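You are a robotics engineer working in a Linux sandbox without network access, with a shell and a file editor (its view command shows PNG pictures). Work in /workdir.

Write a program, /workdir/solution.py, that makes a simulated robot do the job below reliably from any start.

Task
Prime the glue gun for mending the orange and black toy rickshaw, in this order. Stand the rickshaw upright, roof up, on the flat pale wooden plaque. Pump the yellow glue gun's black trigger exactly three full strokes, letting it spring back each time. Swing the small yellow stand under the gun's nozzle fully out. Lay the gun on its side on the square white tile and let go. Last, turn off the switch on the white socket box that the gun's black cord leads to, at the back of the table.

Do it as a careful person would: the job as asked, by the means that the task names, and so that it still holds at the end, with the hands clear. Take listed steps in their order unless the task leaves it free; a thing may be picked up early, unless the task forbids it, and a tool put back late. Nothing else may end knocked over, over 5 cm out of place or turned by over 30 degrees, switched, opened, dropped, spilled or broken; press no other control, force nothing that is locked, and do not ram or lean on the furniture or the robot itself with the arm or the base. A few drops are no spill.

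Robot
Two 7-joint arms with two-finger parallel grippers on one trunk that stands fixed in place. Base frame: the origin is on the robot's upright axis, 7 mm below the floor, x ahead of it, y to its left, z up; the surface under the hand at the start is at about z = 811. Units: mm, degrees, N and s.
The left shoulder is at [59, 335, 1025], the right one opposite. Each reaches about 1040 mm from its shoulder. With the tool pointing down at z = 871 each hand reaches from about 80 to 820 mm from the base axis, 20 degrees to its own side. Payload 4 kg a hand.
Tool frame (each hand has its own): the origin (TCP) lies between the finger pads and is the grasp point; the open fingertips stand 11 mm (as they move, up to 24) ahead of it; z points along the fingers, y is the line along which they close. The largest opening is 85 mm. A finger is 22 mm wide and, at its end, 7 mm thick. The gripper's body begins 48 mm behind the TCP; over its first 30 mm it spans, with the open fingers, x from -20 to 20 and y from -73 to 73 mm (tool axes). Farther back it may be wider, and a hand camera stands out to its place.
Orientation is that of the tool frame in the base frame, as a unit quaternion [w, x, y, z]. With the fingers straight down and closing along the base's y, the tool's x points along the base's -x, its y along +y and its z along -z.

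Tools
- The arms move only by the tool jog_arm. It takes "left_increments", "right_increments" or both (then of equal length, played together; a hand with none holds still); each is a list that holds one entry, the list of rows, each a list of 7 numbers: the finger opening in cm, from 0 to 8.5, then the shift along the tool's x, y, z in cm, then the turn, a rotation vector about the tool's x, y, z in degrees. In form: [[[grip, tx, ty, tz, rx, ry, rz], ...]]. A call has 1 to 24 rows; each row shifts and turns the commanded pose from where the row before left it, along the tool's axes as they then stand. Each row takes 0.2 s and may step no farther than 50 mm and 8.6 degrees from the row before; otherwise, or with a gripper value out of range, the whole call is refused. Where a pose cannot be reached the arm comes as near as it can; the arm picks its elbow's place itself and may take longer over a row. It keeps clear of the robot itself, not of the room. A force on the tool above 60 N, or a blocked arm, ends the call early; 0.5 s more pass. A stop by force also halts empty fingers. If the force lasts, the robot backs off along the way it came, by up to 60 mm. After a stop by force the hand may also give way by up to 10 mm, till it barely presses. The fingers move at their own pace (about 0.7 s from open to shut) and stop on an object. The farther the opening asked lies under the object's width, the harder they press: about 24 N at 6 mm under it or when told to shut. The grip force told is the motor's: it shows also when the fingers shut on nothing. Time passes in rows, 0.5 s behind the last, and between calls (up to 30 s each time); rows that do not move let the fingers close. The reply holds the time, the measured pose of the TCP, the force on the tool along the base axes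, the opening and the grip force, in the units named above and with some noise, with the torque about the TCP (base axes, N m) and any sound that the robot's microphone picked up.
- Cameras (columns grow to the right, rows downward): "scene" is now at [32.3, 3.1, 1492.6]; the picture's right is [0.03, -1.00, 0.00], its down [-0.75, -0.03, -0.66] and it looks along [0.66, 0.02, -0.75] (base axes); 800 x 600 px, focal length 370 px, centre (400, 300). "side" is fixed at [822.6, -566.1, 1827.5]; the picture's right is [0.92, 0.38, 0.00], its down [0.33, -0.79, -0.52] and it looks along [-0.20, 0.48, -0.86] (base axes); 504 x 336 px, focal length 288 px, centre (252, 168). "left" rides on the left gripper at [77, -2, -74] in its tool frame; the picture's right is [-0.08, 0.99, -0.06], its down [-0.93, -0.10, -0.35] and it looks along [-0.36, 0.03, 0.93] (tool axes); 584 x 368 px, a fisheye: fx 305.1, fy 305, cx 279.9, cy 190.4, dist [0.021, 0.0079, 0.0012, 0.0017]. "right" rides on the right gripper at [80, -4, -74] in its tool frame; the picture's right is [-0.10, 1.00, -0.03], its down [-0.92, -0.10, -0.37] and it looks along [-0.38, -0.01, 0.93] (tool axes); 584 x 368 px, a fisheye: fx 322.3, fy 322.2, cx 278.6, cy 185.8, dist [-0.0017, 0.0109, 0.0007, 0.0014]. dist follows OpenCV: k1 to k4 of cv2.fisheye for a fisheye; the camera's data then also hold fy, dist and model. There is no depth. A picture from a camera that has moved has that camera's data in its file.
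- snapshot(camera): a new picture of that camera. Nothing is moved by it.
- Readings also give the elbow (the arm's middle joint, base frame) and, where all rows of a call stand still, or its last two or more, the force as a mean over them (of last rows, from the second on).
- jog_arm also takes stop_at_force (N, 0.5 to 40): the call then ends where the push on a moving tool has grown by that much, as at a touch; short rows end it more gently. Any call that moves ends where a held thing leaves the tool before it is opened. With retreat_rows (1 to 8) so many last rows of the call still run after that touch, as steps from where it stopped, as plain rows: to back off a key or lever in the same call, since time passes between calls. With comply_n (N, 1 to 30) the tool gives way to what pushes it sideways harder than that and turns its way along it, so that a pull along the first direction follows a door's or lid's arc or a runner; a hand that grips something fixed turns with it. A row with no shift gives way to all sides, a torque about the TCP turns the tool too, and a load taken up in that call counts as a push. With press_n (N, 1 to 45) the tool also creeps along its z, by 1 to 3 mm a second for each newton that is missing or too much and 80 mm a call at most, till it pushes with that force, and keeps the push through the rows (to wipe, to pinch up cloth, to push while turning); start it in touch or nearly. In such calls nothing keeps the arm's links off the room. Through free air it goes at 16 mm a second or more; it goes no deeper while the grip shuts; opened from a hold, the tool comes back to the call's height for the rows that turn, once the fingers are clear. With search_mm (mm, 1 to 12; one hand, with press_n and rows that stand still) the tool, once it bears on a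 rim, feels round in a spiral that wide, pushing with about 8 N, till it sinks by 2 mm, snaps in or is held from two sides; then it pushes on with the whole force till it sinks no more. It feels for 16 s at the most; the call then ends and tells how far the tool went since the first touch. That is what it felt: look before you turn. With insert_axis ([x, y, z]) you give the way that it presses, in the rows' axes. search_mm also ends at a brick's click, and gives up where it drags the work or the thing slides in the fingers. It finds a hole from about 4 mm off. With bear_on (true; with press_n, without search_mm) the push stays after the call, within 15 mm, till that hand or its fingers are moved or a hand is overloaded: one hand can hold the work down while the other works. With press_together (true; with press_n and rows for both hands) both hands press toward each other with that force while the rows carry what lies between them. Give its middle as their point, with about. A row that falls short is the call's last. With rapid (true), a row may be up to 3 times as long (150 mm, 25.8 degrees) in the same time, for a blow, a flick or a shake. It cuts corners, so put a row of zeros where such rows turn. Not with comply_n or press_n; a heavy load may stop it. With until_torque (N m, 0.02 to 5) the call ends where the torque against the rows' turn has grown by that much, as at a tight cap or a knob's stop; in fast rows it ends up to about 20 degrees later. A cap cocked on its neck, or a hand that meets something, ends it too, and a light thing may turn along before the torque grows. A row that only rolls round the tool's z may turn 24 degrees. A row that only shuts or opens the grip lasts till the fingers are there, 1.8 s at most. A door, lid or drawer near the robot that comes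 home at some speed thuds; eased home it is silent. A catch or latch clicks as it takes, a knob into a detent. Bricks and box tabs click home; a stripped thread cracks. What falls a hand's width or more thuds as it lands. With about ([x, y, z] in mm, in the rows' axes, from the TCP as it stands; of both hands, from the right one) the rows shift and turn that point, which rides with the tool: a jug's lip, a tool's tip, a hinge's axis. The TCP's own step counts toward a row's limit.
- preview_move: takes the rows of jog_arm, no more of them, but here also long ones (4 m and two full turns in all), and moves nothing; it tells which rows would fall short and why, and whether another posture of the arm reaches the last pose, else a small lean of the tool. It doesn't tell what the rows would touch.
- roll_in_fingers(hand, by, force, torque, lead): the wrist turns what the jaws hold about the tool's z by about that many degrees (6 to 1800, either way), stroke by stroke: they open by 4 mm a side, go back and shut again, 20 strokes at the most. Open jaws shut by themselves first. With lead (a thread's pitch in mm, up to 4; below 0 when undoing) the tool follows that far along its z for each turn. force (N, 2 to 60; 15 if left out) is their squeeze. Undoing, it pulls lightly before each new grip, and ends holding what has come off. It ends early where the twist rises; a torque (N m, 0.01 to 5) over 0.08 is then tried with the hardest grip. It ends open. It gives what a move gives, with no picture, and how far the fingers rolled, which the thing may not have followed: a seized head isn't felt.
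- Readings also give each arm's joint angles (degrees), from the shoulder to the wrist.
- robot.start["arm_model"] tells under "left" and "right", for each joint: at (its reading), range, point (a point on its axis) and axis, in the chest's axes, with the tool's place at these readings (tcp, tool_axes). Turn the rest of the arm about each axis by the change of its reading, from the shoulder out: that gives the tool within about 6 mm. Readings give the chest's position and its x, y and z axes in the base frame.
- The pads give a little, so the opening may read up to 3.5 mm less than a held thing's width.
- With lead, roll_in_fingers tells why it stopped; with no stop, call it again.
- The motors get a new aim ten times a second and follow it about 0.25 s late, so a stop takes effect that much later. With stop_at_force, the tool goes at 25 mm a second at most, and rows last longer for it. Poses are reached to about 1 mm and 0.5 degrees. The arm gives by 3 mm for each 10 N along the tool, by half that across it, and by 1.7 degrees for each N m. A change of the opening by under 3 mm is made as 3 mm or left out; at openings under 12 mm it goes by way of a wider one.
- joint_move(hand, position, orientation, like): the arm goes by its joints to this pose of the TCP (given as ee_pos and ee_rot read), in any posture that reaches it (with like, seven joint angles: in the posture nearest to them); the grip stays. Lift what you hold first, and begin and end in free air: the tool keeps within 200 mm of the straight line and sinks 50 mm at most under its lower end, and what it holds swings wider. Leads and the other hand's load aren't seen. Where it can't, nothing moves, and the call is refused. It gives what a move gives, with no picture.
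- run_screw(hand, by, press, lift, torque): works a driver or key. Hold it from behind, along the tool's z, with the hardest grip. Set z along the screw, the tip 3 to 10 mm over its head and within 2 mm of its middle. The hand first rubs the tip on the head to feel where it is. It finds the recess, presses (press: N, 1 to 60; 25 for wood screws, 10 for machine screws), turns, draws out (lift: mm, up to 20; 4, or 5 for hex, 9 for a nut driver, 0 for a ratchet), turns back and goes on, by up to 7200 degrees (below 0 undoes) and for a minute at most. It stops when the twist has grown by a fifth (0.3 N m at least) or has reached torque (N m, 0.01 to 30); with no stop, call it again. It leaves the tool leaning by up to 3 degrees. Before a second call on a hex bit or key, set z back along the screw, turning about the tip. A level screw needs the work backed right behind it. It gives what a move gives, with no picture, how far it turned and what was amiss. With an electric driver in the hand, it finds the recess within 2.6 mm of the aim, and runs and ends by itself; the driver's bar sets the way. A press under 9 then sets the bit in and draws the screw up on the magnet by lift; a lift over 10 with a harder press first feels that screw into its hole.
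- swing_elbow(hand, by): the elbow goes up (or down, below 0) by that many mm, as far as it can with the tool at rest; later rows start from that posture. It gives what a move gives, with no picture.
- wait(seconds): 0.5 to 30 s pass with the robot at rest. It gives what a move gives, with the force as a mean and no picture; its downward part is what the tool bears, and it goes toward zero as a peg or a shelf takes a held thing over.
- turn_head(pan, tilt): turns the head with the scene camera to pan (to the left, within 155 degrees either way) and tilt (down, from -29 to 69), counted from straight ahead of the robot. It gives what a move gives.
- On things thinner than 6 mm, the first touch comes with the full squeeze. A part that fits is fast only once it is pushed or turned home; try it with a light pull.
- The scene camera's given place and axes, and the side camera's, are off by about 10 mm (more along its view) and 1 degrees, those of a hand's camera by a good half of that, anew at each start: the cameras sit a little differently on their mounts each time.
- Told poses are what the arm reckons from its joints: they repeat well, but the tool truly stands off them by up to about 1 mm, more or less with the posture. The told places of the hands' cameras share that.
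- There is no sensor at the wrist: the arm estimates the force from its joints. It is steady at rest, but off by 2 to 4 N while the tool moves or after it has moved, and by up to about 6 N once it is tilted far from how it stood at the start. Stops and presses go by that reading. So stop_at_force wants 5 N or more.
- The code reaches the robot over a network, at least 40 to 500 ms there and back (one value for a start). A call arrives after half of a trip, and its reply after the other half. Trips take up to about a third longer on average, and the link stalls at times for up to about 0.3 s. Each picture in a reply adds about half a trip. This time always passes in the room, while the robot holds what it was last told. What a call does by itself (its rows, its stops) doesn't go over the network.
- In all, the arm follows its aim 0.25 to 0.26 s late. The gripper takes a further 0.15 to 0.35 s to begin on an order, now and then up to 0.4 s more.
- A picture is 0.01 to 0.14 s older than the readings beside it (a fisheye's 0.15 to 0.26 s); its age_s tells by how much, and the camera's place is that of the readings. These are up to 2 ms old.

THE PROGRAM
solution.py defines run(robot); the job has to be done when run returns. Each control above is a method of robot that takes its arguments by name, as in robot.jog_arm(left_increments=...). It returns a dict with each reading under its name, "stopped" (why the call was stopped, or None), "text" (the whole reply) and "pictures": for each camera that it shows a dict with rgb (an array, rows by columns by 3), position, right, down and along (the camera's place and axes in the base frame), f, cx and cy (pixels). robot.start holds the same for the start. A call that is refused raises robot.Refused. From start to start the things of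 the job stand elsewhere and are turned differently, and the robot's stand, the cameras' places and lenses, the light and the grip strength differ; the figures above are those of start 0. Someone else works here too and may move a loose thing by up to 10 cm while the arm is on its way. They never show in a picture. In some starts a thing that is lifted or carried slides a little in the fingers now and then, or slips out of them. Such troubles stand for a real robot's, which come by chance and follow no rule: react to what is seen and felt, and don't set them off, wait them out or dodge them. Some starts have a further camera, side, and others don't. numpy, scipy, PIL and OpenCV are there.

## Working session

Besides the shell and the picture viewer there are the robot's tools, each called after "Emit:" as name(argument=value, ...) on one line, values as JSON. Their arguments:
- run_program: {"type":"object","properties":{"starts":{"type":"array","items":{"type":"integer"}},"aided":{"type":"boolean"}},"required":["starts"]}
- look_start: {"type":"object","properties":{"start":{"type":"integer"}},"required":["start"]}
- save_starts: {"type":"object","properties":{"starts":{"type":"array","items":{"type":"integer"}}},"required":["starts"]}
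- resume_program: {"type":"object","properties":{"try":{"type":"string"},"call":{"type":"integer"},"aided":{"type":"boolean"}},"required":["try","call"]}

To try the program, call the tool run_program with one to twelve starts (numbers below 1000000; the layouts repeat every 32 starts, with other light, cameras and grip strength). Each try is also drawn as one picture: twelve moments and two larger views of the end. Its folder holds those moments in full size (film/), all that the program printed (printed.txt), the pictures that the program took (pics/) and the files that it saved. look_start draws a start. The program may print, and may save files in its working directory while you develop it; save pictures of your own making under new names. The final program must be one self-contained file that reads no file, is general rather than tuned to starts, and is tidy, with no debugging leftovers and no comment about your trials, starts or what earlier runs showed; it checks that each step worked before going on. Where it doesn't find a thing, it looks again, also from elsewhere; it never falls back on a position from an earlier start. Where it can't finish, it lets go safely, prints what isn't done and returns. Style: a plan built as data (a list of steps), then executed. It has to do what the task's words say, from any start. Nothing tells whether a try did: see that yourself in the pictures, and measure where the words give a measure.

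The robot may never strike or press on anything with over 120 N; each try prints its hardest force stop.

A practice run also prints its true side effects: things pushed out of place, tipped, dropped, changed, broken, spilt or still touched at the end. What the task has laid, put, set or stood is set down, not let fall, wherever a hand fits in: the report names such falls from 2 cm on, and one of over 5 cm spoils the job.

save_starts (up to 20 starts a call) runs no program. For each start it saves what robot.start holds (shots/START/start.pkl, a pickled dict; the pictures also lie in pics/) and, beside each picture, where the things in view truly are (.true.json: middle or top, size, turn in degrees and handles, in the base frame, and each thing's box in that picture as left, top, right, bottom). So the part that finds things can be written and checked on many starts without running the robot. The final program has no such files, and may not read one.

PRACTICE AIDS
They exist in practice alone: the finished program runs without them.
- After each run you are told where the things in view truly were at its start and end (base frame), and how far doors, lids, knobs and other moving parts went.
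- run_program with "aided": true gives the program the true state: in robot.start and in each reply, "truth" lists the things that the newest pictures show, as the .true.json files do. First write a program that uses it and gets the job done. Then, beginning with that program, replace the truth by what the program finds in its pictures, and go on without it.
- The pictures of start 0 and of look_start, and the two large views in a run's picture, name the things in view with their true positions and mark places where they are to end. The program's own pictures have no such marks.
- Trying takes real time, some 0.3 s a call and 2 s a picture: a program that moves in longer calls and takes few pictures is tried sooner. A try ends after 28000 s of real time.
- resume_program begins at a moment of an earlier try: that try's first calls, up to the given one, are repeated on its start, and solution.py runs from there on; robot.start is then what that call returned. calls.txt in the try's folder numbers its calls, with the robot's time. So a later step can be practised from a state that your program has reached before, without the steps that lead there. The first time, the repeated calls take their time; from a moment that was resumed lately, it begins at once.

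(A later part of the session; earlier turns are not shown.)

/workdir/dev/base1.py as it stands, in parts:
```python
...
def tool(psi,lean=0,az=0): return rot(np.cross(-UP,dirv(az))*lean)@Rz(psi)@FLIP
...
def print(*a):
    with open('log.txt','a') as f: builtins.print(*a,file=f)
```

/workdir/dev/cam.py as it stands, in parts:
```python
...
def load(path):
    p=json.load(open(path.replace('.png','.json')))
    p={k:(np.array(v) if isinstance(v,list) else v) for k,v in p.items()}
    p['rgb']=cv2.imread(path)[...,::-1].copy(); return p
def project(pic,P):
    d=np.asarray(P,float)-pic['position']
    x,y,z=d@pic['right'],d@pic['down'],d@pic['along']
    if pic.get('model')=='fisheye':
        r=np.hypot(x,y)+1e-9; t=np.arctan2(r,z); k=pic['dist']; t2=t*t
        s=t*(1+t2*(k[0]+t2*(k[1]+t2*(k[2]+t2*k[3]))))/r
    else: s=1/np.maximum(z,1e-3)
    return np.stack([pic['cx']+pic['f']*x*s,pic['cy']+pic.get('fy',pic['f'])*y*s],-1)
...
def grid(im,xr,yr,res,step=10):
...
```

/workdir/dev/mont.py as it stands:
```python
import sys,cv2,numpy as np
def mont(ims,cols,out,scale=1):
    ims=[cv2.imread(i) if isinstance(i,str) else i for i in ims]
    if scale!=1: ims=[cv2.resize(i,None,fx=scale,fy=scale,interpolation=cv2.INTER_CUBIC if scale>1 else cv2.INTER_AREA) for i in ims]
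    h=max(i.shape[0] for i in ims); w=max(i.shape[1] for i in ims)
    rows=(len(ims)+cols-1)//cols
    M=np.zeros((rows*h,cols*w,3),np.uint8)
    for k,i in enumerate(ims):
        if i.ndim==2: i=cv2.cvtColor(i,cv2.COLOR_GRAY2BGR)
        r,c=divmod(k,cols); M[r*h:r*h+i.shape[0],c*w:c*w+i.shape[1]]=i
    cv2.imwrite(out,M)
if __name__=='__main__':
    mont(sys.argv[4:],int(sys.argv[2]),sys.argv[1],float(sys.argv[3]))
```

View /tmp/m.png

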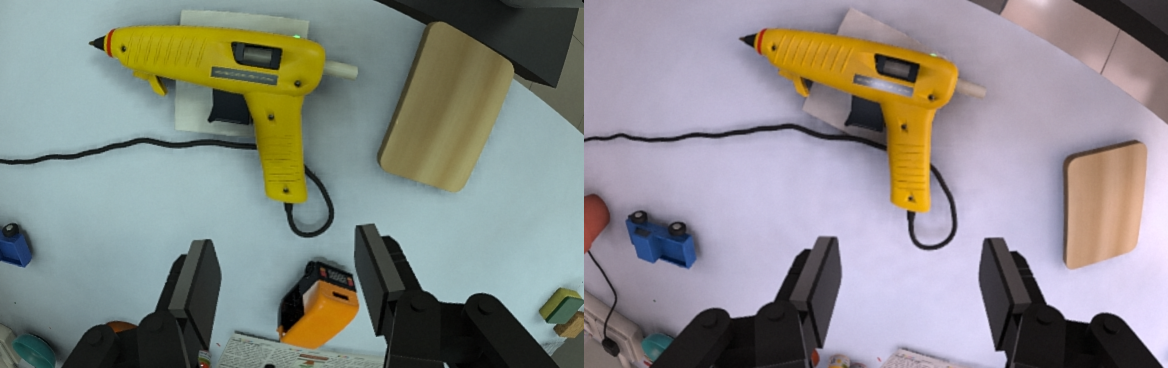

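Emit:
run_program(starts=[2,8,10,13,17,19], aided=true)

```text
start 2: the program ran to its end; ended at 52 s after 31 calls; force stops 0; side effects: none; picture: runs/007_start2/film.png
truly, at the start (base frame, mm): toy rickshaw middle [618.0, 374.0, 755.0], turned 60.0 degrees; wooden plaque middle [448.0, 299.0, 732.0], turned -15.0 degrees; glue gun trigger middle [648.0, 112.0, 746.0], slid to -0.0 (shut 0.0, open 14.0); glue gun stand middle [723.0, 101.0, 755.0], turned to 0.0 degrees (shut 0.0, open 80.0); glue gun middle [664.0, 126.0, 747.0], turned 1.0 degrees; ceramic tile middle [388.0, 136.0, 729.0], turned 128.0 degrees; socket switch middle [884.0, -349.0, 775.0], turned to 10.0 degrees (shut -10.0, open 10.0); clay pot middle [595.0, -239.0, 759.0], turned -97.0 degrees; toy truck middle [587.0, -104.0, 750.0], turned -85.0 degrees; front axle middle [590.0, -135.0, 738.0], turned to 0.0 degrees (shut 0.0, open 360.0); glue gun cord middle [575.0, -135.0, 732.0]; rear axle middle [584.0, -70.0, 738.0], turned to 0.0 degrees (shut 0.0, open 360.0); yellow paint jar middle [727.0, 157.0, 744.0], turned -157.0 degrees; red paint jar middle [738.0, 186.0, 744.0], turned -125.0 degrees; toy wheel middle [749.0, 289.0, 729.0], turned -97.0 degrees; blue paint jar middle [759.0, 159.0, 744.0], turned -167.0 degrees
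truly, at the end (base frame, mm): toy rickshaw middle [618.0, 374.0, 755.0], turned 60.0 degrees; wooden plaque middle [448.0, 299.0, 732.0], turned -15.0 degrees; glue gun trigger middle [648.0, 112.0, 746.0], slid to -0.0 (shut 0.0, open 14.0); glue gun stand middle [723.0, 101.0, 755.0], turned to 0.0 degrees (shut 0.0, open 80.0); glue gun middle [664.0, 126.0, 747.0], turned 1.0 degrees; ceramic tile middle [388.0, 136.0, 729.0], turned 128.0 degrees; socket switch middle [884.0, -349.0, 775.0], turned to 10.0 degrees (shut -10.0, open 10.0); glue gun plug middle [886.0, -274.0, 772.0], turned -97.0 degrees; bead jar middle [950.0, -413.0, 765.0], turned -114.0 degrees; bead bowl middle [855.0, -144.0, 746.0], turned -97.0 degrees; clay pot middle [595.0, -239.0, 759.0], turned -97.0 degrees; craft stick middle [954.0, -155.0, 727.0], turned -111.0 degrees; craft stick middle [1015.0, -189.0, 727.0], turned -97.0 degrees; gift card middle [681.0, -590.0, 786.0], its own corners [[647.0, -527.0, 784.0], [641.0, -649.0, 784.0], [714.0, -653.0, 784.0], [720.0, -530.0, 784.0]], 100% lying open; front axle middle [590.0, -135.0, 738.0], turned to 0.0 degrees (shut 0.0, open 360.0); snapped craft stick middle [1000.0, -130.0, 727.0], turned -98.0 degrees
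truly, parts that move: glue gun trigger slides from 0 (shut) to 14 (open) mm: -0 at the start, -0 to -0 on the way, -0 at the end; glue gun stand turns from 0 (shut) to 80 (open) degrees: 0 at the start, 0 to 0 on the way, 0 at the end; socket switch turns from -10 (shut) to 10 (open) degrees: 10 at the start, 10 to 10 on the way, 10 at the end; front axle turns from 0 (shut) to 360 (open) degrees: 0 at the start, 0 to 0 on the way, 0 at the end; rear axle turns from 0 (shut) to 360 (open) degrees: 0 at the start, 0 to 0 on the way, 0 at the end; spray bottle trigger turns from 0 (shut) to 20 (open) degrees: -0 at the start, -0 to -0 on the way, -0 at the end

start 8: the program ran to its end; ended at 69 s after 32 calls; force stops 0; side effects: none; picture: runs/007_start8/film.png
truly, at the start (base frame, mm): toy rickshaw middle [927.0, 282.0, 775.0], turned 173.0 degrees; wooden plaque middle [696.0, 343.0, 752.0], turned -4.0 degrees; glue gun trigger middle [848.0, -1.0, 766.0], slid to -0.0 (shut 0.0, open 14.0); glue gun stand middle [907.0, -51.0, 775.0], turned to 0.0 degrees (shut 0.0, open 80.0); glue gun middle [870.0, 2.0, 767.0], turned -31.0 degrees; ceramic tile middle [527.0, 53.0, 749.0], turned 116.0 degrees; socket switch middle [806.0, -524.0, 795.0], turned to 10.0 degrees (shut -10.0, open 10.0); clay pot middle [616.0, -275.0, 779.0], turned -129.0 degrees; glue gun cord middle [651.0, -163.0, 752.0]; front axle middle [667.0, -183.0, 758.0], turned to 0.0 degrees (shut 0.0, open 360.0); toy truck middle [682.0, -154.0, 770.0], turned -117.0 degrees; rear axle middle [697.0, -123.0, 758.0], turned to 0.0 degrees (shut 0.0, open 360.0)
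truly, at the end (base frame, mm): toy rickshaw middle [927.0, 282.0, 775.0], turned 173.0 degrees; wooden plaque middle [696.0, 343.0, 752.0], turned -4.0 degrees; glue gun trigger middle [848.0, -1.0, 766.0], slid to -0.0 (shut 0.0, open 14.0); glue gun stand middle [907.0, -51.0, 775.0], turned to 0.0 degrees (shut 0.0, open 80.0); glue gun middle [870.0, 2.0, 767.0], turned -31.0 degrees; ceramic tile middle [527.0, 53.0, 749.0], turned 116.0 degrees; socket switch middle [806.0, -524.0, 795.0], turned to 10.0 degrees (shut -10.0, open 10.0); glue gun plug middle [848.0, -459.0, 793.0], turned -129.0 degrees; bead jar middle [861.0, -621.0, 785.0], turned -161.0 degrees; clay pot middle [616.0, -275.0, 779.0], turned -129.0 degrees; bead bowl middle [890.0, -331.0, 766.0], turned -129.0 degrees; gift card middle [503.0, -622.0, 806.0], its own corners [[507.0, -550.0, 805.0], [437.0, -651.0, 805.0], [498.0, -694.0, 805.0], [568.0, -591.0, 805.0]], 100% lying open; spray bottle middle [715.0, -778.0, 936.0], turned -129.0 degrees; craft stick middle [992.0, -405.0, 747.0], turned -130.0 degrees; spray bottle trigger middle [737.0, -750.0, 1024.0], turned to -0.0 degrees (shut 0.0, open 20.0); craft stick middle [1011.0, -452.0, 747.0], turned -139.0 degrees
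truly, parts that move: glue gun trigger slides from 0 (shut) to 14 (open) mm: -0 at the start, -0 to -0 on the way, -0 at the end; glue gun stand turns from 0 (shut) to 80 (open) degrees: 0 at the start, 0 to 0 on the way, 0 at the end; socket switch turns from -10 (shut) to 10 (open) degrees: 10 at the start, 10 to 10 on the way, 10 at the end; front axle turns from 0 (shut) to 360 (open) degrees: 0 at the start, 0 to 0 on the way, 0 at the end; rear axle turns from 0 (shut) to 360 (open) degrees: 0 at the start, 0 to 0 on the way, 0 at the end; spray bottle trigger turns from 0 (shut) to 20 (open) degrees: -0 at the start, -0 to -0 on the way, -0 at the end

start 10: the program ran to its end; ended at 59 s after 31 calls; force stops 0; side effects: none; picture: runs/007_start10/film.png
truly, at the start (base frame, mm): toy rickshaw middle [959.0, 329.0, 838.0], turned -81.0 degrees; wooden plaque middle [829.0, 427.0, 813.0], turned 5.0 degrees; glue gun trigger middle [859.0, 10.0, 828.0], slid to -0.0 (shut 0.0, open 15.0); glue gun stand middle [922.0, -43.0, 838.0], turned to 0.0 degrees (shut 0.0, open 80.0); glue gun middle [882.0, 14.0, 829.0], turned -31.0 degrees; ceramic tile middle [551.0, 159.0, 810.0], turned 109.0 degrees; socket switch middle [817.0, -551.0, 859.0], turned to 10.0 degrees (shut -10.0, open 10.0); clay pot middle [611.0, -285.0, 842.0], turned -128.0 degrees; front axle middle [666.0, -186.0, 819.0], turned to 0.0 degrees (shut 0.0, open 360.0); toy truck middle [681.0, -155.0, 832.0], turned -116.0 degrees; glue gun cord middle [661.0, -190.0, 813.0]; rear axle middle [697.0, -122.0, 819.0], turned to 0.0 degrees (shut 0.0, open 360.0)
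truly, at the end (base frame, mm): toy rickshaw middle [959.0, 329.0, 838.0], turned -81.0 degrees; wooden plaque middle [829.0, 427.0, 813.0], turned 5.0 degrees; glue gun trigger middle [859.0, 10.0, 828.0], slid to -0.0 (shut 0.0, open 15.0); glue gun stand middle [922.0, -43.0, 838.0], turned to 0.0 degrees (shut 0.0, open 80.0); glue gun middle [882.0, 14.0, 829.0], turned -31.0 degrees; ceramic tile middle [551.0, 159.0, 810.0], turned 109.0 degrees; socket switch middle [817.0, -551.0, 859.0], turned to 10.0 degrees (shut -10.0, open 10.0); glue gun plug middle [861.0, -482.0, 856.0], turned -128.0 degrees; bead jar middle [885.0, -669.0, 848.0], turned -162.0 degrees; bead bowl middle [906.0, -344.0, 828.0], turned -128.0 degrees; clay pot middle [611.0, -285.0, 842.0], turned -128.0 degrees; gift card middle [491.0, -658.0, 871.0], its own corners [[496.0, -581.0, 869.0], [421.0, -691.0, 869.0], [487.0, -736.0, 869.0], [561.0, -626.0, 869.0]], 100% lying open; craft stick middle [985.0, -415.0, 807.0], turned -111.0 degrees; spray bottle middle [720.0, -825.0, 1011.0], turned -128.0 degrees; glue gun cord middle [661.0, -190.0, 813.0]; front axle middle [666.0, -186.0, 819.0], turned to 0.0 degrees (shut 0.0, open 360.0)
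truly, parts that move: glue gun trigger slides from 0 (shut) to 15 (open) mm: -0 at the start, -0 to -0 on the way, -0 at the end; glue gun stand turns from 0 (shut) to 80 (open) degrees: 0 at the start, 0 to 0 on the way, 0 at the end; socket switch turns from -10 (shut) to 10 (open) degrees: 10 at the start, 10 to 10 on the way, 10 at the end; front axle turns from 0 (shut) to 360 (open) degrees: 0 at the start, 0 to 0 on the way, 0 at the end; rear axle turns from 0 (shut) to 360 (open) degrees: 0 at the start, 0 to 0 on the way, 0 at the end; spray bottle trigger turns from 0 (shut) to 20 (open) degrees: -0 at the start, -0 to -0 on the way, -0 at the end

start 13: the program ran to its end; ended at 58 s after 31 calls; force stops 0; side effects: none; picture: runs/007_start13/film.png
truly, at the start (base frame, mm): toy rickshaw middle [533.0, 347.0, 852.0], turned -160.0 degrees; wooden plaque middle [289.0, 631.0, 826.0], turned -96.0 degrees; glue gun trigger middle [611.0, 110.0, 841.0], slid to -0.0 (shut 0.0, open 15.0); glue gun stand middle [695.0, 111.0, 851.0], turned to 0.0 degrees (shut 0.0, open 80.0); glue gun middle [627.0, 128.0, 843.0], turned 10.0 degrees; ceramic tile middle [270.0, -111.0, 823.0], turned -14.0 degrees; socket switch middle [953.0, -352.0, 873.0], turned to 10.0 degrees (shut -10.0, open 10.0); toy truck middle [584.0, -137.0, 846.0], turned -75.0 degrees; rear axle middle [574.0, -100.0, 832.0], turned to 0.0 degrees (shut 0.0, open 360.0); front axle middle [593.0, -170.0, 832.0], turned to 0.0 degrees (shut 0.0, open 360.0); glue gun cord middle [608.0, -181.0, 826.0]; clay pot middle [617.0, -283.0, 856.0], turned -87.0 degrees; yellow paint jar middle [690.0, 174.0, 840.0], turned -147.0 degrees; red paint jar middle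 [697.0, 208.0, 840.0], turned -115.0 degrees; clay saucer middle [719.0, 90.0, 826.0], turned -87.0 degrees; toy wheel middle [690.0, 322.0, 822.0], turned -87.0 degrees
truly, at the end (base frame, mm): toy rickshaw middle [533.0, 347.0, 852.0], turned -160.0 degrees; wooden plaque middle [289.0, 631.0, 826.0], turned -96.0 degrees; glue gun trigger middle [611.0, 110.0, 841.0], slid to -0.0 (shut 0.0, open 15.0); glue gun stand middle [695.0, 111.0, 851.0], turned to 0.0 degrees (shut 0.0, open 80.0); glue gun middle [627.0, 128.0, 843.0], turned 10.0 degrees; ceramic tile middle [270.0, -111.0, 823.0], turned -14.0 degrees; socket switch middle [953.0, -352.0, 873.0], turned to 10.0 degrees (shut -10.0, open 10.0); glue gun plug middle [941.0, -269.0, 871.0], turned -87.0 degrees; bead bowl middle [883.0, -132.0, 841.0], turned -87.0 degrees; bead jar middle [1050.0, -411.0, 862.0], turned -146.0 degrees; craft stick middle [1020.0, -154.0, 820.0], turned -91.0 degrees; clay pot middle [617.0, -283.0, 856.0], turned -87.0 degrees; snapped craft stick middle [1044.0, -123.0, 820.0], turned -89.0 degrees; glue gun cord middle [608.0, -181.0, 826.0]; craft stick middle [1077.0, -115.0, 820.0], turned -94.0 degrees; front axle middle [593.0, -170.0, 832.0], turned to 0.0 degrees (shut 0.0, open 360.0)
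truly, parts that move: glue gun trigger slides from 0 (shut) to 15 (open) mm: -0 at the start, -0 to -0 on the way, -0 at the end; glue gun stand turns from 0 (shut) to 80 (open) degrees: 0 at the start, 0 to 0 on the way, 0 at the end; socket switch turns from -10 (shut) to 10 (open) degrees: 10 at the start, 10 to 10 on the way, 10 at the end; rear axle turns from 0 (shut) to 360 (open) degrees: 0 at the start, 0 to 0 on the way, 0 at the end; front axle turns from 0 (shut) to 360 (open) degrees: 0 at the start, 0 to 0 on the way, 0 at the end

start 17: the program ran to its end; ended at 53 s after 31 calls; force stops 0; side effects: none; picture: runs/007_start17/film.png
truly, at the start (base frame, mm): toy rickshaw middle [589.0, 467.0, 737.0], turned 36.0 degrees; wooden plaque middle [438.0, 436.0, 715.0], turned -7.0 degrees; glue gun trigger middle [641.0, 46.0, 728.0], slid to -0.0 (shut 0.0, open 13.0); glue gun stand middle [714.0, 43.0, 737.0], turned to 0.0 degrees (shut 0.0, open 80.0); glue gun middle [655.0, 61.0, 730.0], turned 7.0 degrees; ceramic tile middle [425.0, 148.0, 712.0], turned -29.0 degrees; socket switch middle [921.0, -369.0, 756.0], turned to 10.0 degrees (shut -10.0, open 10.0); rear axle middle [601.0, -136.0, 720.0], turned to 0.0 degrees (shut 0.0, open 360.0); toy truck middle [608.0, -168.0, 732.0], turned -78.0 degrees; glue gun cord middle [591.0, -195.0, 715.0]; front axle middle [614.0, -198.0, 720.0], turned to 0.0 degrees (shut 0.0, open 360.0); toy wheel middle [577.0, 431.0, 717.0], turned 27.0 degrees; toy wheel middle [718.0, 227.0, 712.0], turned -90.0 degrees; toy wheel middle [729.0, 242.0, 712.0], turned -65.0 degrees; toy wheel middle [739.0, 226.0, 712.0], turned -40.0 degrees; red paint jar middle [719.0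, 127.0, 727.0], turned -118.0 degrees
truly, at the end (base frame, mm): toy rickshaw middle [589.0, 467.0, 737.0], turned 36.0 degrees; wooden plaque middle [438.0, 436.0, 715.0], turned -7.0 degrees; glue gun trigger middle [641.0, 46.0, 728.0], slid to -0.0 (shut 0.0, open 13.0); glue gun stand middle [714.0, 43.0, 737.0], turned to 0.0 degrees (shut 0.0, open 80.0); glue gun middle [655.0, 61.0, 730.0], turned 7.0 degrees; ceramic tile middle [425.0, 148.0, 712.0], turned -29.0 degrees; socket switch middle [921.0, -369.0, 756.0], turned to 10.0 degrees (shut -10.0, open 10.0); glue gun plug middle [914.0, -297.0, 754.0], turned -90.0 degrees; bead jar middle [1004.0, -376.0, 747.0], turned -70.0 degrees; bead bowl middle [869.0, -176.0, 728.0], turned -90.0 degrees; clay pot middle [631.0, -297.0, 741.0], turned -90.0 degrees; craft stick middle [980.0, -180.0, 710.0], turned -88.0 degrees; craft stick middle [1029.0, -233.0, 710.0], turned -93.0 degrees; snapped craft stick middle [1009.0, -193.0, 710.0], turned -87.0 degrees; front axle middle [614.0, -198.0, 720.0], turned to 0.0 degrees (shut 0.0, open 360.0); toy truck middle [608.0, -168.0, 732.0], turned -78.0 degrees
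truly, parts that move: glue gun trigger slides from 0 (shut) to 13 (open) mm: -0 at the start, -0 to -0 on the way, -0 at the end; glue gun stand turns from 0 (shut) to 80 (open) degrees: 0 at the start, 0 to 0 on the way, 0 at the end; socket switch turns from -10 (shut) to 10 (open) degrees: 10 at the start, 10 to 10 on the way, 10 at the end; rear axle turns from 0 (shut) to 360 (open) degrees: 0 at the start, 0 to 0 on the way, 0 at the end; front axle turns from 0 (shut) to 360 (open) degrees: 0 at the start, 0 to 0 on the way, 0 at the end; spray bottle trigger turns from 0 (shut) to 20 (open) degrees: -0 at the start, -0 to -0 on the way, -0 at the end

start 19: the program ran to its end; ended at 54 s after 31 calls; force stops 0; side effects: none; picture: runs/007_start19/film.png
truly, at the start (base frame, mm): toy rickshaw middle [505.0, 366.0, 806.0], turned 137.0 degrees; wooden plaque middle [366.0, 356.0, 782.0], turned 78.0 degrees; glue gun trigger middle [658.0, 161.0, 796.0], slid to -0.0 (shut 0.0, open 14.0); glue gun stand middle [739.0, 155.0, 806.0], turned to 0.0 degrees (shut 0.0, open 80.0); glue gun middle [675.0, 177.0, 798.0], turned 5.0 degrees; ceramic tile middle [376.0, 189.0, 779.0], turned 43.0 degrees; socket switch middle [947.0, -309.0, 827.0], turned to 10.0 degrees (shut -10.0, open 10.0); toy truck middle [612.0, -73.0, 801.0], turned -80.0 degrees; rear axle middle [606.0, -37.0, 788.0], turned to 0.0 degrees (shut 0.0, open 360.0); front axle middle [617.0, -106.0, 788.0], turned to 0.0 degrees (shut 0.0, open 360.0); glue gun cord middle [615.0, -113.0, 782.0]; clay pot middle [631.0, -216.0, 811.0], turned -92.0 degrees; yellow paint jar middle [739.0, 216.0, 795.0], turned -152.0 degrees; red paint jar middle [748.0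, 247.0, 795.0], turned -120.0 degrees; toy wheel middle [752.0, 357.0, 778.0], turned -92.0 degrees; blue paint jar middle [772.0, 220.0, 795.0], turned -162.0 degrees
truly, at the end (base frame, mm): toy rickshaw middle [505.0, 366.0, 806.0], turned 137.0 degrees; wooden plaque middle [366.0, 356.0, 782.0], turned 78.0 degrees; glue gun trigger middle [658.0, 161.0, 796.0], slid to -0.0 (shut 0.0, open 14.0); glue gun stand middle [739.0, 155.0, 806.0], turned to 0.0 degrees (shut 0.0, open 80.0); glue gun middle [675.0, 177.0, 798.0], turned 5.0 degrees; ceramic tile middle [376.0, 189.0, 779.0], turned 43.0 degrees; socket switch middle [947.0, -309.0, 827.0], turned to 10.0 degrees (shut -10.0, open 10.0); glue gun plug middle [942.0, -229.0, 825.0], turned -92.0 degrees; bead bowl middle [898.0, -93.0, 797.0], turned -92.0 degrees; clay pot middle [631.0, -216.0, 811.0], turned -92.0 degrees; bead jar middle [1098.0, -335.0, 817.0], turned -107.0 degrees; snapped craft stick middle [1049.0, -131.0, 776.0], turned -99.0 degrees; craft stick middle [1034.0, -88.0, 776.0], turned -98.0 degrees; craft stick middle [1083.0, -106.0, 776.0], turned -90.0 degrees; gift card middle [750.0, -581.0, 839.0], its own corners [[709.0, -517.0, 837.0], [713.0, -647.0, 837.0], [791.0, -645.0, 837.0], [787.0, -515.0, 837.0]], 100% lying open; glue gun cord middle [615.0, -113.0, 782.0]
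truly, parts that move: glue gun trigger slides from 0 (shut) to 14 (open) mm: -0 at the start, -0 to -0 on the way, -0 at the end; glue gun stand turns from 0 (shut) to 80 (open) degrees: 0 at the start, 0 to 0 on the way, 0 at the end; socket switch turns from -10 (shut) to 10 (open) degrees: 10 at the start, 10 to 10 on the way, 10 at the end; rear axle turns from 0 (shut) to 360 (open) degrees: 0 at the start, 0 to 0 on the way, 0 at the end; front axle turns from 0 (shut) to 360 (open) degrees: 0 at the start, 0 to 0 on the way, 0 at the end; spray bottle trigger turns from 0 (shut) to 20 (open) degrees: -0 at the start, -0 to -0 on the way, -0 at the end
```

```bash
cd /workdir; grep -h "err" runs/007_start8/log.txt | sed 's/F \[.*\] w.* t /t /' | cut -c1-140; python3 - <<'E'
import sys,pickle; sys.path.insert(0,'dev')
from mont import mont
import cv2
d=pickle.load(open('runs/007_start13/shots.pkl','rb'))
S=[s for s in d['shots'] if s['tag']!='start']
mont([cv2.resize(s['rgb'][...,::-1],(438,276),interpolation=cv2.INTER_AREA) for s in S],4,'/tmp/m.png')
E
```

```text
 left [ 330.  560. 1120.] err [-0.5 -0.1  0.1] 0.2 t 7.3 reach 499 [-39, -2, 4, 96, -2, 76, 73] 
 right [ 330. -520. 1120.] err [-0.9  0.   0. ] 0.3 t 12.3 reach 485 [-56, -5, -17, 98, -3, 77, 69] 
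 left [ 761.5  404.  1002.3] err [-0.3 -0.1  0. ] 0.2 t 18.0 reach 667 [-7, 45, -3, 50, 2, 67, -1] 
 left [815.9 131.9 978. ] err [-0.2 -0.4 -0.6] 0.2 t 22.5 reach 666 [7, 50, -20, 51, 21, 51, 64] 
 left [819.3 140.1 944.8] err [-0.3  0.3  0.6] 0.2 t 26.1 reach 630 [12, 48, -3, 63, 4, 35, -2] 
 left [826.2 152.  980.9] err [ 0.4 -0.3 -0.5] 0.2 t 29.8 reach 671 [18, 50, 14, 50, -15, 52, -66] 
 left [821.1  77.  889.8] err [-0.1  1.1  0.1] 0.0 t 33.7 reach 673 [17, 58, -2, 49, 2, 46, -1] 
 left [850.  283.7 890.8] err [ 0.2 -0.   0.4] 0.2 t 36.7 reach 671 [3, 57, 0, 49, 0, 48, 0] 
 left [ 330.  560. 1120.] err [ 0.9  1.  -1.5] 0.4 t 42.1 reach 499 [-39, -1, 4, 95, -2, 77, 73] 
 right [ 565.2  102.6 1005.3] err [-1.7  0.4 -0.9] 0.3 t 46.6 reach 651 [24, 46, -42, 56, 34, 73, -17] 
 right [785.2   5.8 980.9] err [ 1.1 -0.6  0.4] 0.5 t 50.2 reach 684 [10, 59, -49, 43, 49, 61, 56] 
 right [787.2  -7.7 944.8] err [-1.1  0.3 -0.5] 0.5 t 54.1 reach 644 [10, 54, -35, 59, 43, 42, -24] 
 right [789.7 -16.2 978. ] err [ 1.  -0.2  0.2] 0.1 t 57.8 reach 678 [14, 54, -25, 46, 25, 54, -84] 
 right [800.5 -30.2 894. ] err [-0.4  0.6  0.2] 0.4 t 61.5 reach 686 [12, 63, -34, 41, 36, 57, -13] 
 right [ 672.8 -468.7  961.6] err [-1.1 -0.5 -1.2] 0.3 t 65.7 reach 462 [-27, 28, -19, 103, 40, 12, -36] 
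 right [ 717.  -478.1  861.4] err [-0.1 -0.3 -0.3] 0.3 t 67.9 reach 479 [-12, 41, 1, 100, 42, -2, -42] 
```

View /tmp/m.png

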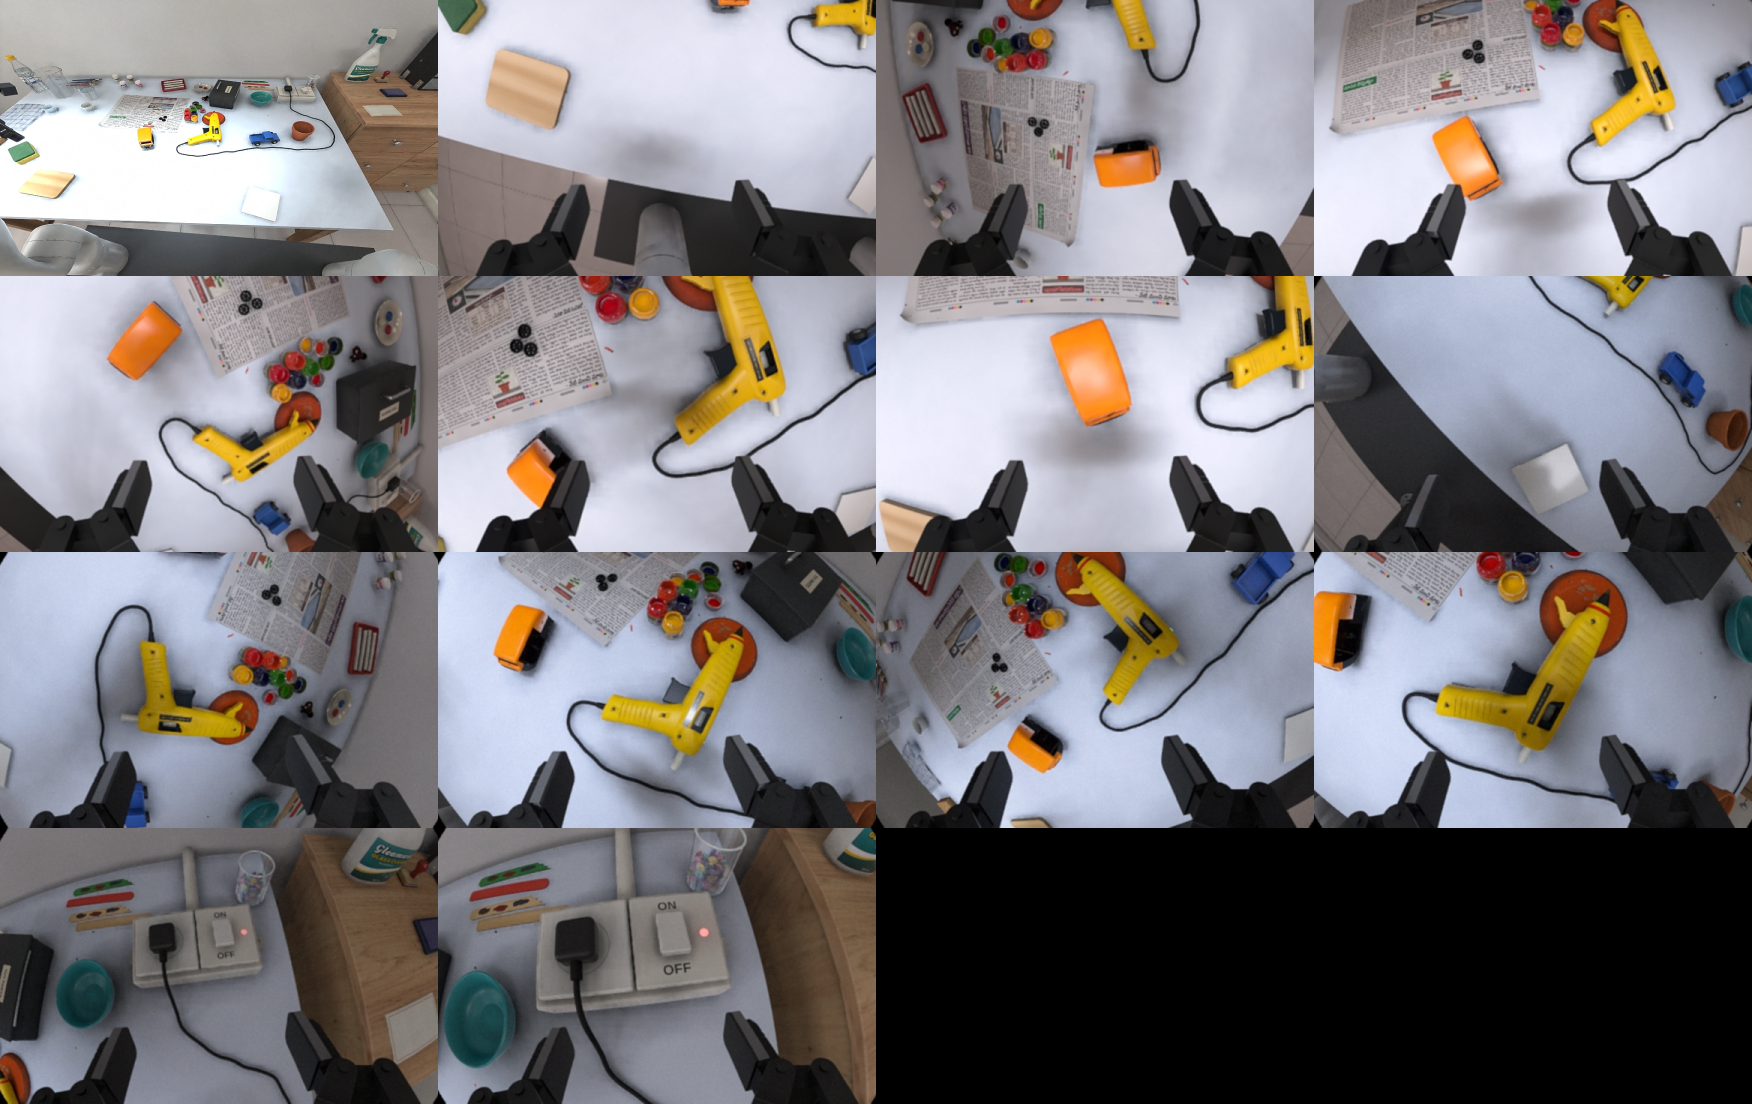

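```bash
cd /workdir; cat > dev/p1_geom.py <<'E'
"""Prime the glue gun: rickshaw on the plaque, three trigger strokes, stand out, gun on the tile, socket off.

Lengths are in mm and angles in degrees. Shapes are given at a nominal size; the size
of the things at hand is measured in the pictures.
"""
from dataclasses import dataclass, replace

import cv2
import numpy as np
from scipy import ndimage
from scipy.optimize import least_squares
from scipy.spatial.transform import Rotation

UP = np.array([0.0, 0.0, 1.0])
FINGERS_DOWN = np.diag([1.0, -1.0, -1.0])


class Trouble(Exception):
    """A step could not be done."""


# ---------------------------------------------------------------- geometry

def rot(vector):
    return Rotation.from_rotvec(vector, degrees=True).as_matrix()


def rotvec(matrix):
    return Rotation.from_matrix(matrix).as_rotvec(degrees=True)


def rot_z(angle):
    return rot([0, 0, angle])


def unit(v):
    v = np.asarray(v, float)
    return v / np.maximum(np.linalg.norm(v, axis=-1, keepdims=True), 1e-9)


def length(v):
    return float(np.linalg.norm(v))


def wrap(angle, period=360):
    return (angle + period / 2) % period - period / 2


def azimuth(v):
    return float(np.degrees(np.arctan2(v[1], v[0])))


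def toward(angle):
    return np.array([np.cos(np.radians(angle)), np.sin(np.radians(angle)), 0.0])


def between(a, b):
    return float(np.degrees(np.arccos(np.clip(unit(a) @ unit(b), -1, 1))))


def at_height(point, z):
    return np.array([point[0], point[1], z], float)


@dataclass
class Pose:
    """Place p, axes R and size factor k of a thing or a tool."""
    p: np.ndarray
    R: np.ndarray
    k: float = 1.0

    @property
    def yaw(self):
        return azimuth(self.R[:, 0])

    def at(self, local):
        return self.p + self.k * np.asarray(local, float) @ self.R.T

    def local(self, points):
        return (np.asarray(points, float) - self.p) @ self.R / self.k

    def shifted(self, by):
        return replace(self, p=self.p + by)

    def backed(self, by):
        return self.shifted(-by * self.R[:, 2])

    def carried(self, old, new):
        """Where this pose goes when it rides along from the pose old to the pose new."""
        turn = new.R @ old.R.T
        return replace(self, p=new.p + turn @ (self.p - old.p), R=turn @ self.R)


# ---------------------------------------------------------------- cameras

class View:
    """A picture with its camera model. The mount (shift and turn) is shared by all views of a camera."""

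    def __init__(self, camera, picture, mount):
        self.camera = camera
        self.mount = mount
        self.rgb = np.ascontiguousarray(picture["rgb"], dtype=np.uint8)
        self.told = Pose(np.array(picture["position"], float),
                         Rotation.from_matrix(np.column_stack([picture[a] for a in ("right", "down", "along")])).as_matrix())
        self.focal = np.array([picture["f"], picture.get("fy", picture["f"])], float)
        self.centre = np.array([picture["cx"], picture["cy"]], float)
        self.fisheye = picture.get("model") == "fisheye"
        self.dist = np.array(picture["dist"], float) if self.fisheye else None
        self.hidden = np.zeros(self.rgb.shape[:2], bool)

    @property
    def eye(self):
        return self.told.at(self.mount[:3])

    @property
    def axes(self):
        return self.told.R @ rot(self.mount[3:])

    def _bend(self, angle):
        return np.polyval([*self.dist[3::-1], 1.0], angle * angle)

    def project(self, points):
        local = (np.asarray(points, float) - self.eye) @ self.axes
        if self.fisheye:
            radius = np.hypot(local[..., 0], local[..., 1]) + 1e-9
            angle = np.arctan2(radius, local[..., 2])
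            gain = angle * self._bend(np.minimum(angle, 1.3)) / radius
        else:
            gain = 1 / np.maximum(local[..., 2], 1.0)
        return self.centre + self.focal * local[..., :2] * gain[..., None]

    def bearings(self, pixels):
        """Unit rays in the camera's own axes."""
        xy = (np.asarray(pixels, float) - self.centre) / self.focal
        radius = np.linalg.norm(xy, axis=-1, keepdims=True) + 1e-9
        if not self.fisheye:
            return unit(np.concatenate([xy, np.ones_like(radius)], -1))
        angle = radius
        for _ in range(8):
            angle = radius / self._bend(np.minimum(angle, 1.3))
        return np.concatenate([xy / radius * np.sin(angle), np.cos(angle)], -1)

    def rays(self, pixels):
        return self.bearings(pixels) @ self.axes.T

    def on_level(self, pixels, z):
        rays = self.rays(pixels)
        return self.eye + rays * (z - self.eye[2]) / np.minimum(rays[..., 2:], -0.05)

    def sample(self, image, points):
        """The image's values where the points appear, and whether they are in plain view."""
        pixels = self.project(points).astype(np.float32)
        flat = pixels.reshape(-1, pixels.shape[-2], 2)
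        values = cv2.remap(image, flat, None, cv2.INTER_LINEAR, borderMode=cv2.BORDER_REPLICATE)
        seen = cv2.remap((~self.hidden).astype(np.uint8), flat, None, cv2.INTER_NEAREST)
        return values.reshape(pixels.shape[:-1] + image.shape[2:]), seen.reshape(pixels.shape[:-1]) > 0


def level_grid(middle, half, step):
    """Points of a level square; rows run along y and columns along x."""
    ticks = np.arange(-half, half + step / 2, step)
    x, y = np.meshgrid(ticks, ticks)
    return middle + np.stack([x, y, np.zeros_like(x)], -1)


def crossing(eye_a, rays_a, eye_b, rays_b):
    """Where pairs of rays pass each other, and by how much they miss."""
    normal = np.cross(rays_a, rays_b)
    square = np.maximum((normal * normal).sum(-1), 1e-9)
    base = eye_b - eye_a
    depth = (np.cross(base, rays_b) * normal).sum(-1) / square
    return eye_a + depth[..., None] * rays_a, (base * normal).sum(-1) / np.sqrt(square)


def landmarks(view, middle):
    """Bearings and descriptors of features, found in the picture redrawn as from straight above."""
    step = float(np.clip(0.8 * length(view.eye - middle) / view.focal[0], 0.7, 1.6))
    half = 380
    grey, seen = view.sample(cv2.cvtColor(view.rgb, cv2.COLOR_RGB2GRAY), level_grid(middle, half, step))
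    grey = cv2.createCLAHE(2.0, (4, 4)).apply(grey)
    mask = cv2.erode(seen.astype(np.uint8), np.ones((13, 13), np.uint8))
    spots, descriptors = cv2.SIFT_create(1500, contrastThreshold=0.025).detectAndCompute(grey, mask)
    if len(spots) < 8:
        return None
    points = middle + np.array([[s.pt[0] * step - half, s.pt[1] * step - half, 0] for s in spots])
    return unit((points - view.eye) @ view.axes), descriptors, np.array([s.angle for s in spots])


def match_landmarks(views, middle):
    """Pairs of sightings of one feature: the two view numbers and the two bearings of each."""
    marks = [landmarks(view, middle) for view in views]
    found = []
    for i, j in zip(*np.triu_indices(len(views), 1)):
        if marks[i] is None or marks[j] is None:
            continue
        pairs = [(m.queryIdx, m.trainIdx) for m, n in cv2.BFMatcher().knnMatch(marks[i][1], marks[j][1], 2)
                 if m.distance < 0.75 * n.distance]
        if len(pairs) < 5:
            continue
        a, b = np.array(pairs).T
        points, miss = crossing(views[i].eye, marks[i][0][a] @ views[i].axes.T,
                                views[j].eye, marks[j][0][b] @ views[j].axes.T)
        good = (abs(wrap(marks[i][2][a] - marks[j][2][b])) < 20) & (abs(miss) < 40) & (abs(points[:, 2] - middle[2]) < 200)
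        found += [(i, j, marks[i][0][m], marks[j][0][n]) for m, n in np.array(pairs)[good][::1 + good.sum() // 120]]
    if len(found) < 60:
        raise Trouble("too little detail in the pictures to find the table")
    return [np.array(column) for column in zip(*found)]


def calibrate(views, middle):
    """Adjust the camera mounts till all views agree, and return the height of the table top."""
    first, second, bearing_a, bearing_b = match_landmarks(views, middle)
    names = sorted({view.camera for view in views})
    owner = [names.index(view.camera) for view in views]
    spread = np.array([[8, 8, 12, 0.8, 0.8, 0.8] if name == "scene" else [4, 4, 6, 0.5, 0.5, 0.5] for name in names]
                      + [[0.4, 0.4, 0.4, 0.06, 0.06, 0.06]] * len(views))
    places = np.array([view.told.p for view in views])
    axes = np.array([view.told.R for view in views])

    def sightings(x):
        change = x[1:].reshape(-1, 6) * spread
        change = change[owner] + change[len(names):]
        eyes = places + np.einsum("nij,nj->ni", axes, change[:, :3])
        turned = axes @ rot(change[:, 3:])
        return (eyes[first], np.einsum("nij,nj->ni", turned[first], bearing_a),
                eyes[second], np.einsum("nij,nj->ni", turned[second], bearing_b))

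    distance = np.linalg.norm(places - middle, axis=1)
    noise = np.hypot(distance[first], distance[second]) / 700

    def residuals(x, tolerance, on_table):
        eye_a, rays_a, eye_b, rays_b = sightings(x)
        points, miss = crossing(eye_a, rays_a, eye_b, rays_b)
        rise = (points[:, 2] - x[0]) / np.hypot(noise / (np.linalg.norm(rays_a - rays_b, axis=1) + 1e-3), 1.5)
        errors = np.concatenate([miss / noise, rise[on_table]]) / tolerance
        return np.concatenate([np.sign(errors) * np.sqrt(np.log1p(errors ** 2)), x[1:]])

    x = np.zeros(1 + spread.size)
    for tolerance in (8, 2):
        x = least_squares(residuals, x, args=(tolerance, []), max_nfev=12).x
    for _ in range(2):
        points, miss = crossing(*sightings(x))
        heights = points[abs(miss) < 2 * noise, 2]
        x[0] = heights[np.argmax((abs(heights[:, None] - heights[::3]) < 2).sum(1))]
        on_table = (abs(points[:, 2] - x[0]) < 5) & (abs(miss) < 2 * noise)
        x = least_squares(residuals, x, args=(1, on_table), max_nfev=12).x
    for view, number in zip(views, owner):
        view.mount[:] = x[1:].reshape(-1, 6)[number] * spread[number]
    note("calibrate", len(first), on_table.sum(), np.bincount(np.r_[first, second]), np.median(abs(miss / noise)))  # DEV
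    return float(x[0])

E
cat > dev/devlib.py <<'E'
import sys,glob,pickle,time,os
sys.path.insert(0,'/workdir/dev')
import numpy as np, cv2
np.set_printoptions(precision=1,suppress=True,linewidth=170)
from mont import mont
from cam import grid
VERB=[False]
def note(*a):
    if VERB[0]: print('   ',*a)
for f in sorted(glob.glob('/workdir/dev/p[0-9]_*.py')): exec(compile(open(f).read(),f,'exec'))
def survey(d,cal=True):
    D=pickle.load(open(d+'/shots.pkl','rb'))
    M={c:np.zeros(6) for c in('left','right','scene','side')}
    tz=None
    if cal: M,tz=pickle.load(open(d+'/cal.pkl','rb'))
    V=[]
    for s in D['shots']:
        v=View(s['cam'],s,M[s['cam']]); v.tag=s['tag']; v.hand=s['hand']; v.width=s['width']; V.append(v)
    return V,D['truth'],M,tz
def true_gun(T):
    g=T['glue gun']; ex=unit(-np.array(T['glue gun trigger']['axis'])); ez=np.array(T['glue gun stand']['axis']); ez=unit(ez-ex*(ex@ez))
    return Pose(np.array(g['centre']),np.c_[ex,np.cross(ez,ex),ez],g['size'][0]/223)
def rectv(v,P,xr,yr,res,z=0,g=True,step=10):
    xs=np.arange(xr[0],xr[1],1/res); ys=np.arange(yr[1],yr[0],-1/res); X,Y=np.meshgrid(xs,ys)
    im,seen=v.sample(v.rgb,P.at(np.stack([X,Y,X*0+z],-1))); im=im[...,::-1].copy(); im[~seen]//=2
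    return grid(im,xr,yr,res,step) if g else im
E
cat > /tmp/a.py <<'E'
exec(open('/workdir/dev/devlib.py').read()); VERB[0]=True
ims=[]
for d in sorted(glob.glob('/workdir/runs/007*')):
    V,T,M,_=survey(d,False)
    U=[v for v in V if v.tag!='start']; U=[U[i] for i in (0,2,3,4,5,8,9,10,11)]
    g=true_gun(T); t=time.time()
    tz=calibrate(U,g.p+rot_z(g.yaw)@[50,120,10])
    print(d[-7:],round(tz,1),T['ceramic tile']['foot_top_z'][0],M['left'],M['right'],M['scene'],round(time.time()-t,1))
    pickle.dump((M,tz),open(d+'/cal.pkl','wb'))
    for v in (U[2],U[6]):
        P=Pose(v.hand[0],v.hand[1][:,[1,2,0]])
        ims.append(np.hstack([rectv(v,P,(-60,-30),(-15,20),5,z=11,step=5),rectv(v,P,(30,60),(-15,20),5,z=11,step=5)]))
mont(ims,4,'/tmp/m.png')
E
python3 /tmp/a.py
```

```text
    calibrate 2057 1558 [150 581 635 430 449 576 599 494 200] 0.36442156338307335
start10 804.7 806.0 [ 1.9 -1.9 -7.7 -0.8 -0.1  0.2] [-2.9 -0.3 -0.2 -0.4 -0.3 -0.5] [-1.6  4.5 33.4  0.2 -0.2  0.5] 4.5
    calibrate 2481 2049 [264 612 541 581 588 680 660 608 428] 0.32535597025075036
start13 819.8 819.0 [  1.   -1.4 -14.6  -0.5   0.3  -0.7] [ 1.8 -3.2 -1.4  0.2  0.  -0.3] [ 8.8 -1.   9.6 -0.6 -0.4  0.5] 4.4
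    calibrate 2466 1792 [285 589 604 595 585 645 620 652 357] 0.3348235187956432
start17 710.4 709.0 [ -0.8  -0.8 -12.8  -0.   -0.2   0. ] [ 3.4 -0.   3.8  0.7  0.2 -0.6] [12.4 -8.1  0.2  1.  -0.7  0.9] 5.1
    calibrate 2330 1834 [283 521 555 524 590 635 669 548 335] 0.31296125151174425
start19 777.7 775.0 [ 2.4  0.7 -3.5  0.4  0.2 -0.3] [ 3.9 -1.4 12.4  0.4  0.1 -0.1] [-7.3  3.3  2.1 -0.2  0.3 -0.6] 4.2
    calibrate 2366 1772 [301 561 624 628 508 609 578 629 294] 0.35749600071069415
_start2 727.4 726.0 [ 4.6 -0.8 -0.3 -0.1  0.2  0.1] [  0.3  -1.  -11.7   0.7  -0.1  -0.4] [-2.3  8.4 -3.3  0.8  1.1  0. ] 4.3
    calibrate 2171 1468 [266 583 585 482 476 619 585 507 239] 0.34113494857471216
_start8 747.8 746.0 [-5.4  4.   0.5 -0.2  0.2  0.1] [-8.8 -3.7 -1.2 -0.   0.   0.8] [10.   6.4  9.  -0.2 -0.1  0.5] 4.8
```

View /tmp/m.png

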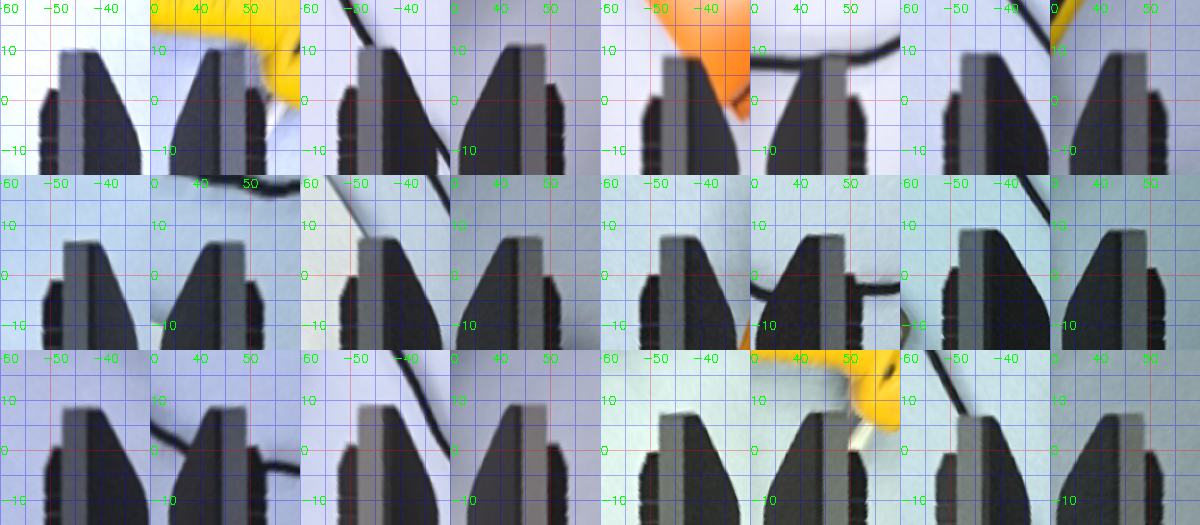

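```bash
cd /workdir; sed -i 's/\[8, 8, 12, 0.8, 0.8, 0.8\]/[8, 8, 18, 0.8, 0.8, 0.8]/; s/\[4, 4, 6, 0.5, 0.5, 0.5\]/[4, 4, 10, 0.5, 0.5, 0.5]/; s/    return float(x\[0\])/    return float(x[0]) - PAPER/' dev/p1_geom.py; sed -i 's/^FINGERS_DOWN = .*/&\nPAPER = 1.0  # most features of the table top lie on the newspaper, this far above it/' dev/p1_geom.py; python3 /tmp/a.py | grep start; cat > /tmp/b.py <<'E'
exec(open('/workdir/dev/devlib.py').read())
top=[];side=[];front=[];sock=[]
for d in sorted(glob.glob('/workdir/runs/007*')):
    V,T,M,tz=survey(d); g=true_gun(T); z0=T['ceramic tile']['foot_top_z'][0]
    r=T['toy rickshaw']; P=Pose(at_height(r['centre'],tz),rot_z(r['yaw']),g.k)
    U=[v for v in V if v.tag=='view']
    top.append(rectv(U[5],P,(-60,60),(-40,40),4.5,z=54))
    for v in V:
        if v.camera in('left','right'):
            e=P.local(v.eye); px=v.project(P.at([0,0,30]))
            if 30<px[0]<550 and 20<px[1]<300:
                side.append((abs(unit(e)[1]),v,P,np.sign(e[1]))); front.append((abs(unit(e)[0]),v,P,np.sign(e[0])))
    s=T['socket switch']; S=Pose(np.array(s['pivot'])+[0,0,tz-z0],rot_z(azimuth(s['axis'])-90),g.k)
    sock.append(rectv(U[-1],Pose(S.p,S.R@rot_z(-90),S.k),(-130,56),(-55,55),2.9,z=-1))
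    print(S.local(T['glue gun plug']['centre']),wrap(S.yaw-g.yaw))
side.sort(key=lambda a:-a[0]); front.sort(key=lambda a:-a[0])
ims=top[:3]
for a,v,P,sg in side[:3]: print('side',P.local(v.eye)); ims.append(rectv(v,Pose(P.p,P.R@rot([90,0,0]),P.k),(-60,60),(-5,75),4.5,z=-sg*24))
for a,v,P,sg in front[:3]: print('front',P.local(v.eye)); ims.append(rectv(v,Pose(P.p,P.R@rot_z(90)@rot([90,0,0]),P.k),(-60,60),(-5,75),4.5,z=sg*45))
mont(ims+sock[1:4],3,'/tmp/m.png')
E
python3 /tmp/b.py
```

```text
start10 803.7 806.0 [ 1.9 -1.9 -7.4 -0.8 -0.1  0.2] [-2.9 -0.4  0.2 -0.4 -0.3 -0.5] [-0.4  4.7 37.4  0.3 -0.2  0.5] 4.5
start13 819.0 819.0 [  1.   -1.3 -15.   -0.5   0.3  -0.7] [ 1.8 -3.1 -1.8  0.2  0.  -0.3] [ 9.  -1.   9.  -0.5 -0.4  0.5] 4.4
start17 709.6 709.0 [ -0.9  -0.7 -13.1  -0.   -0.2   0. ] [ 3.4  0.1  3.5  0.7  0.2 -0.6] [12.6 -8.1 -0.3  1.  -0.7  0.9] 4.9
start19 776.6 775.0 [ 2.4  0.6 -3.2  0.4  0.2 -0.3] [ 3.9 -1.5 12.8  0.4  0.1 -0.1] [-7.4  3.4  2.8 -0.2  0.3 -0.6] 4.3
_start2 726.6 726.0 [ 4.6 -0.6 -0.6 -0.1  0.2  0.1] [  0.3  -0.9 -12.    0.7  -0.1  -0.4] [-2.2  8.4 -4.2  0.8  1.1  0. ] 4.9
_start8 746.7 746.0 [-5.4  4.   0.7 -0.2  0.2  0.1] [-8.8 -3.7 -1.1 -0.   0.   0.8] [10.   6.4  9.8 -0.2 -0.1  0.5] 4.4
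[-7.3 82.8  2.3] -7.161425439222228
[-6.8 82.3  1. ] -6.978726533522632
[-6.8 81.5  0.5] -7.556344056439457
[-7.4 82.  -0.6] -7.485038950373337
[-7.7 81.7  0.5] -7.489952684632442
[-7.5 82.5  0.3] -7.516441716269497
side [ 74.8 419.3 334.6]
side [-251.9 -462.   373.3]
side [-25.7 239.6 251.6]
front [ 390.2 -218.8  307.8]
front [-266.  -119.1  345.8]
front [-220.6   90.8  299.2]
```

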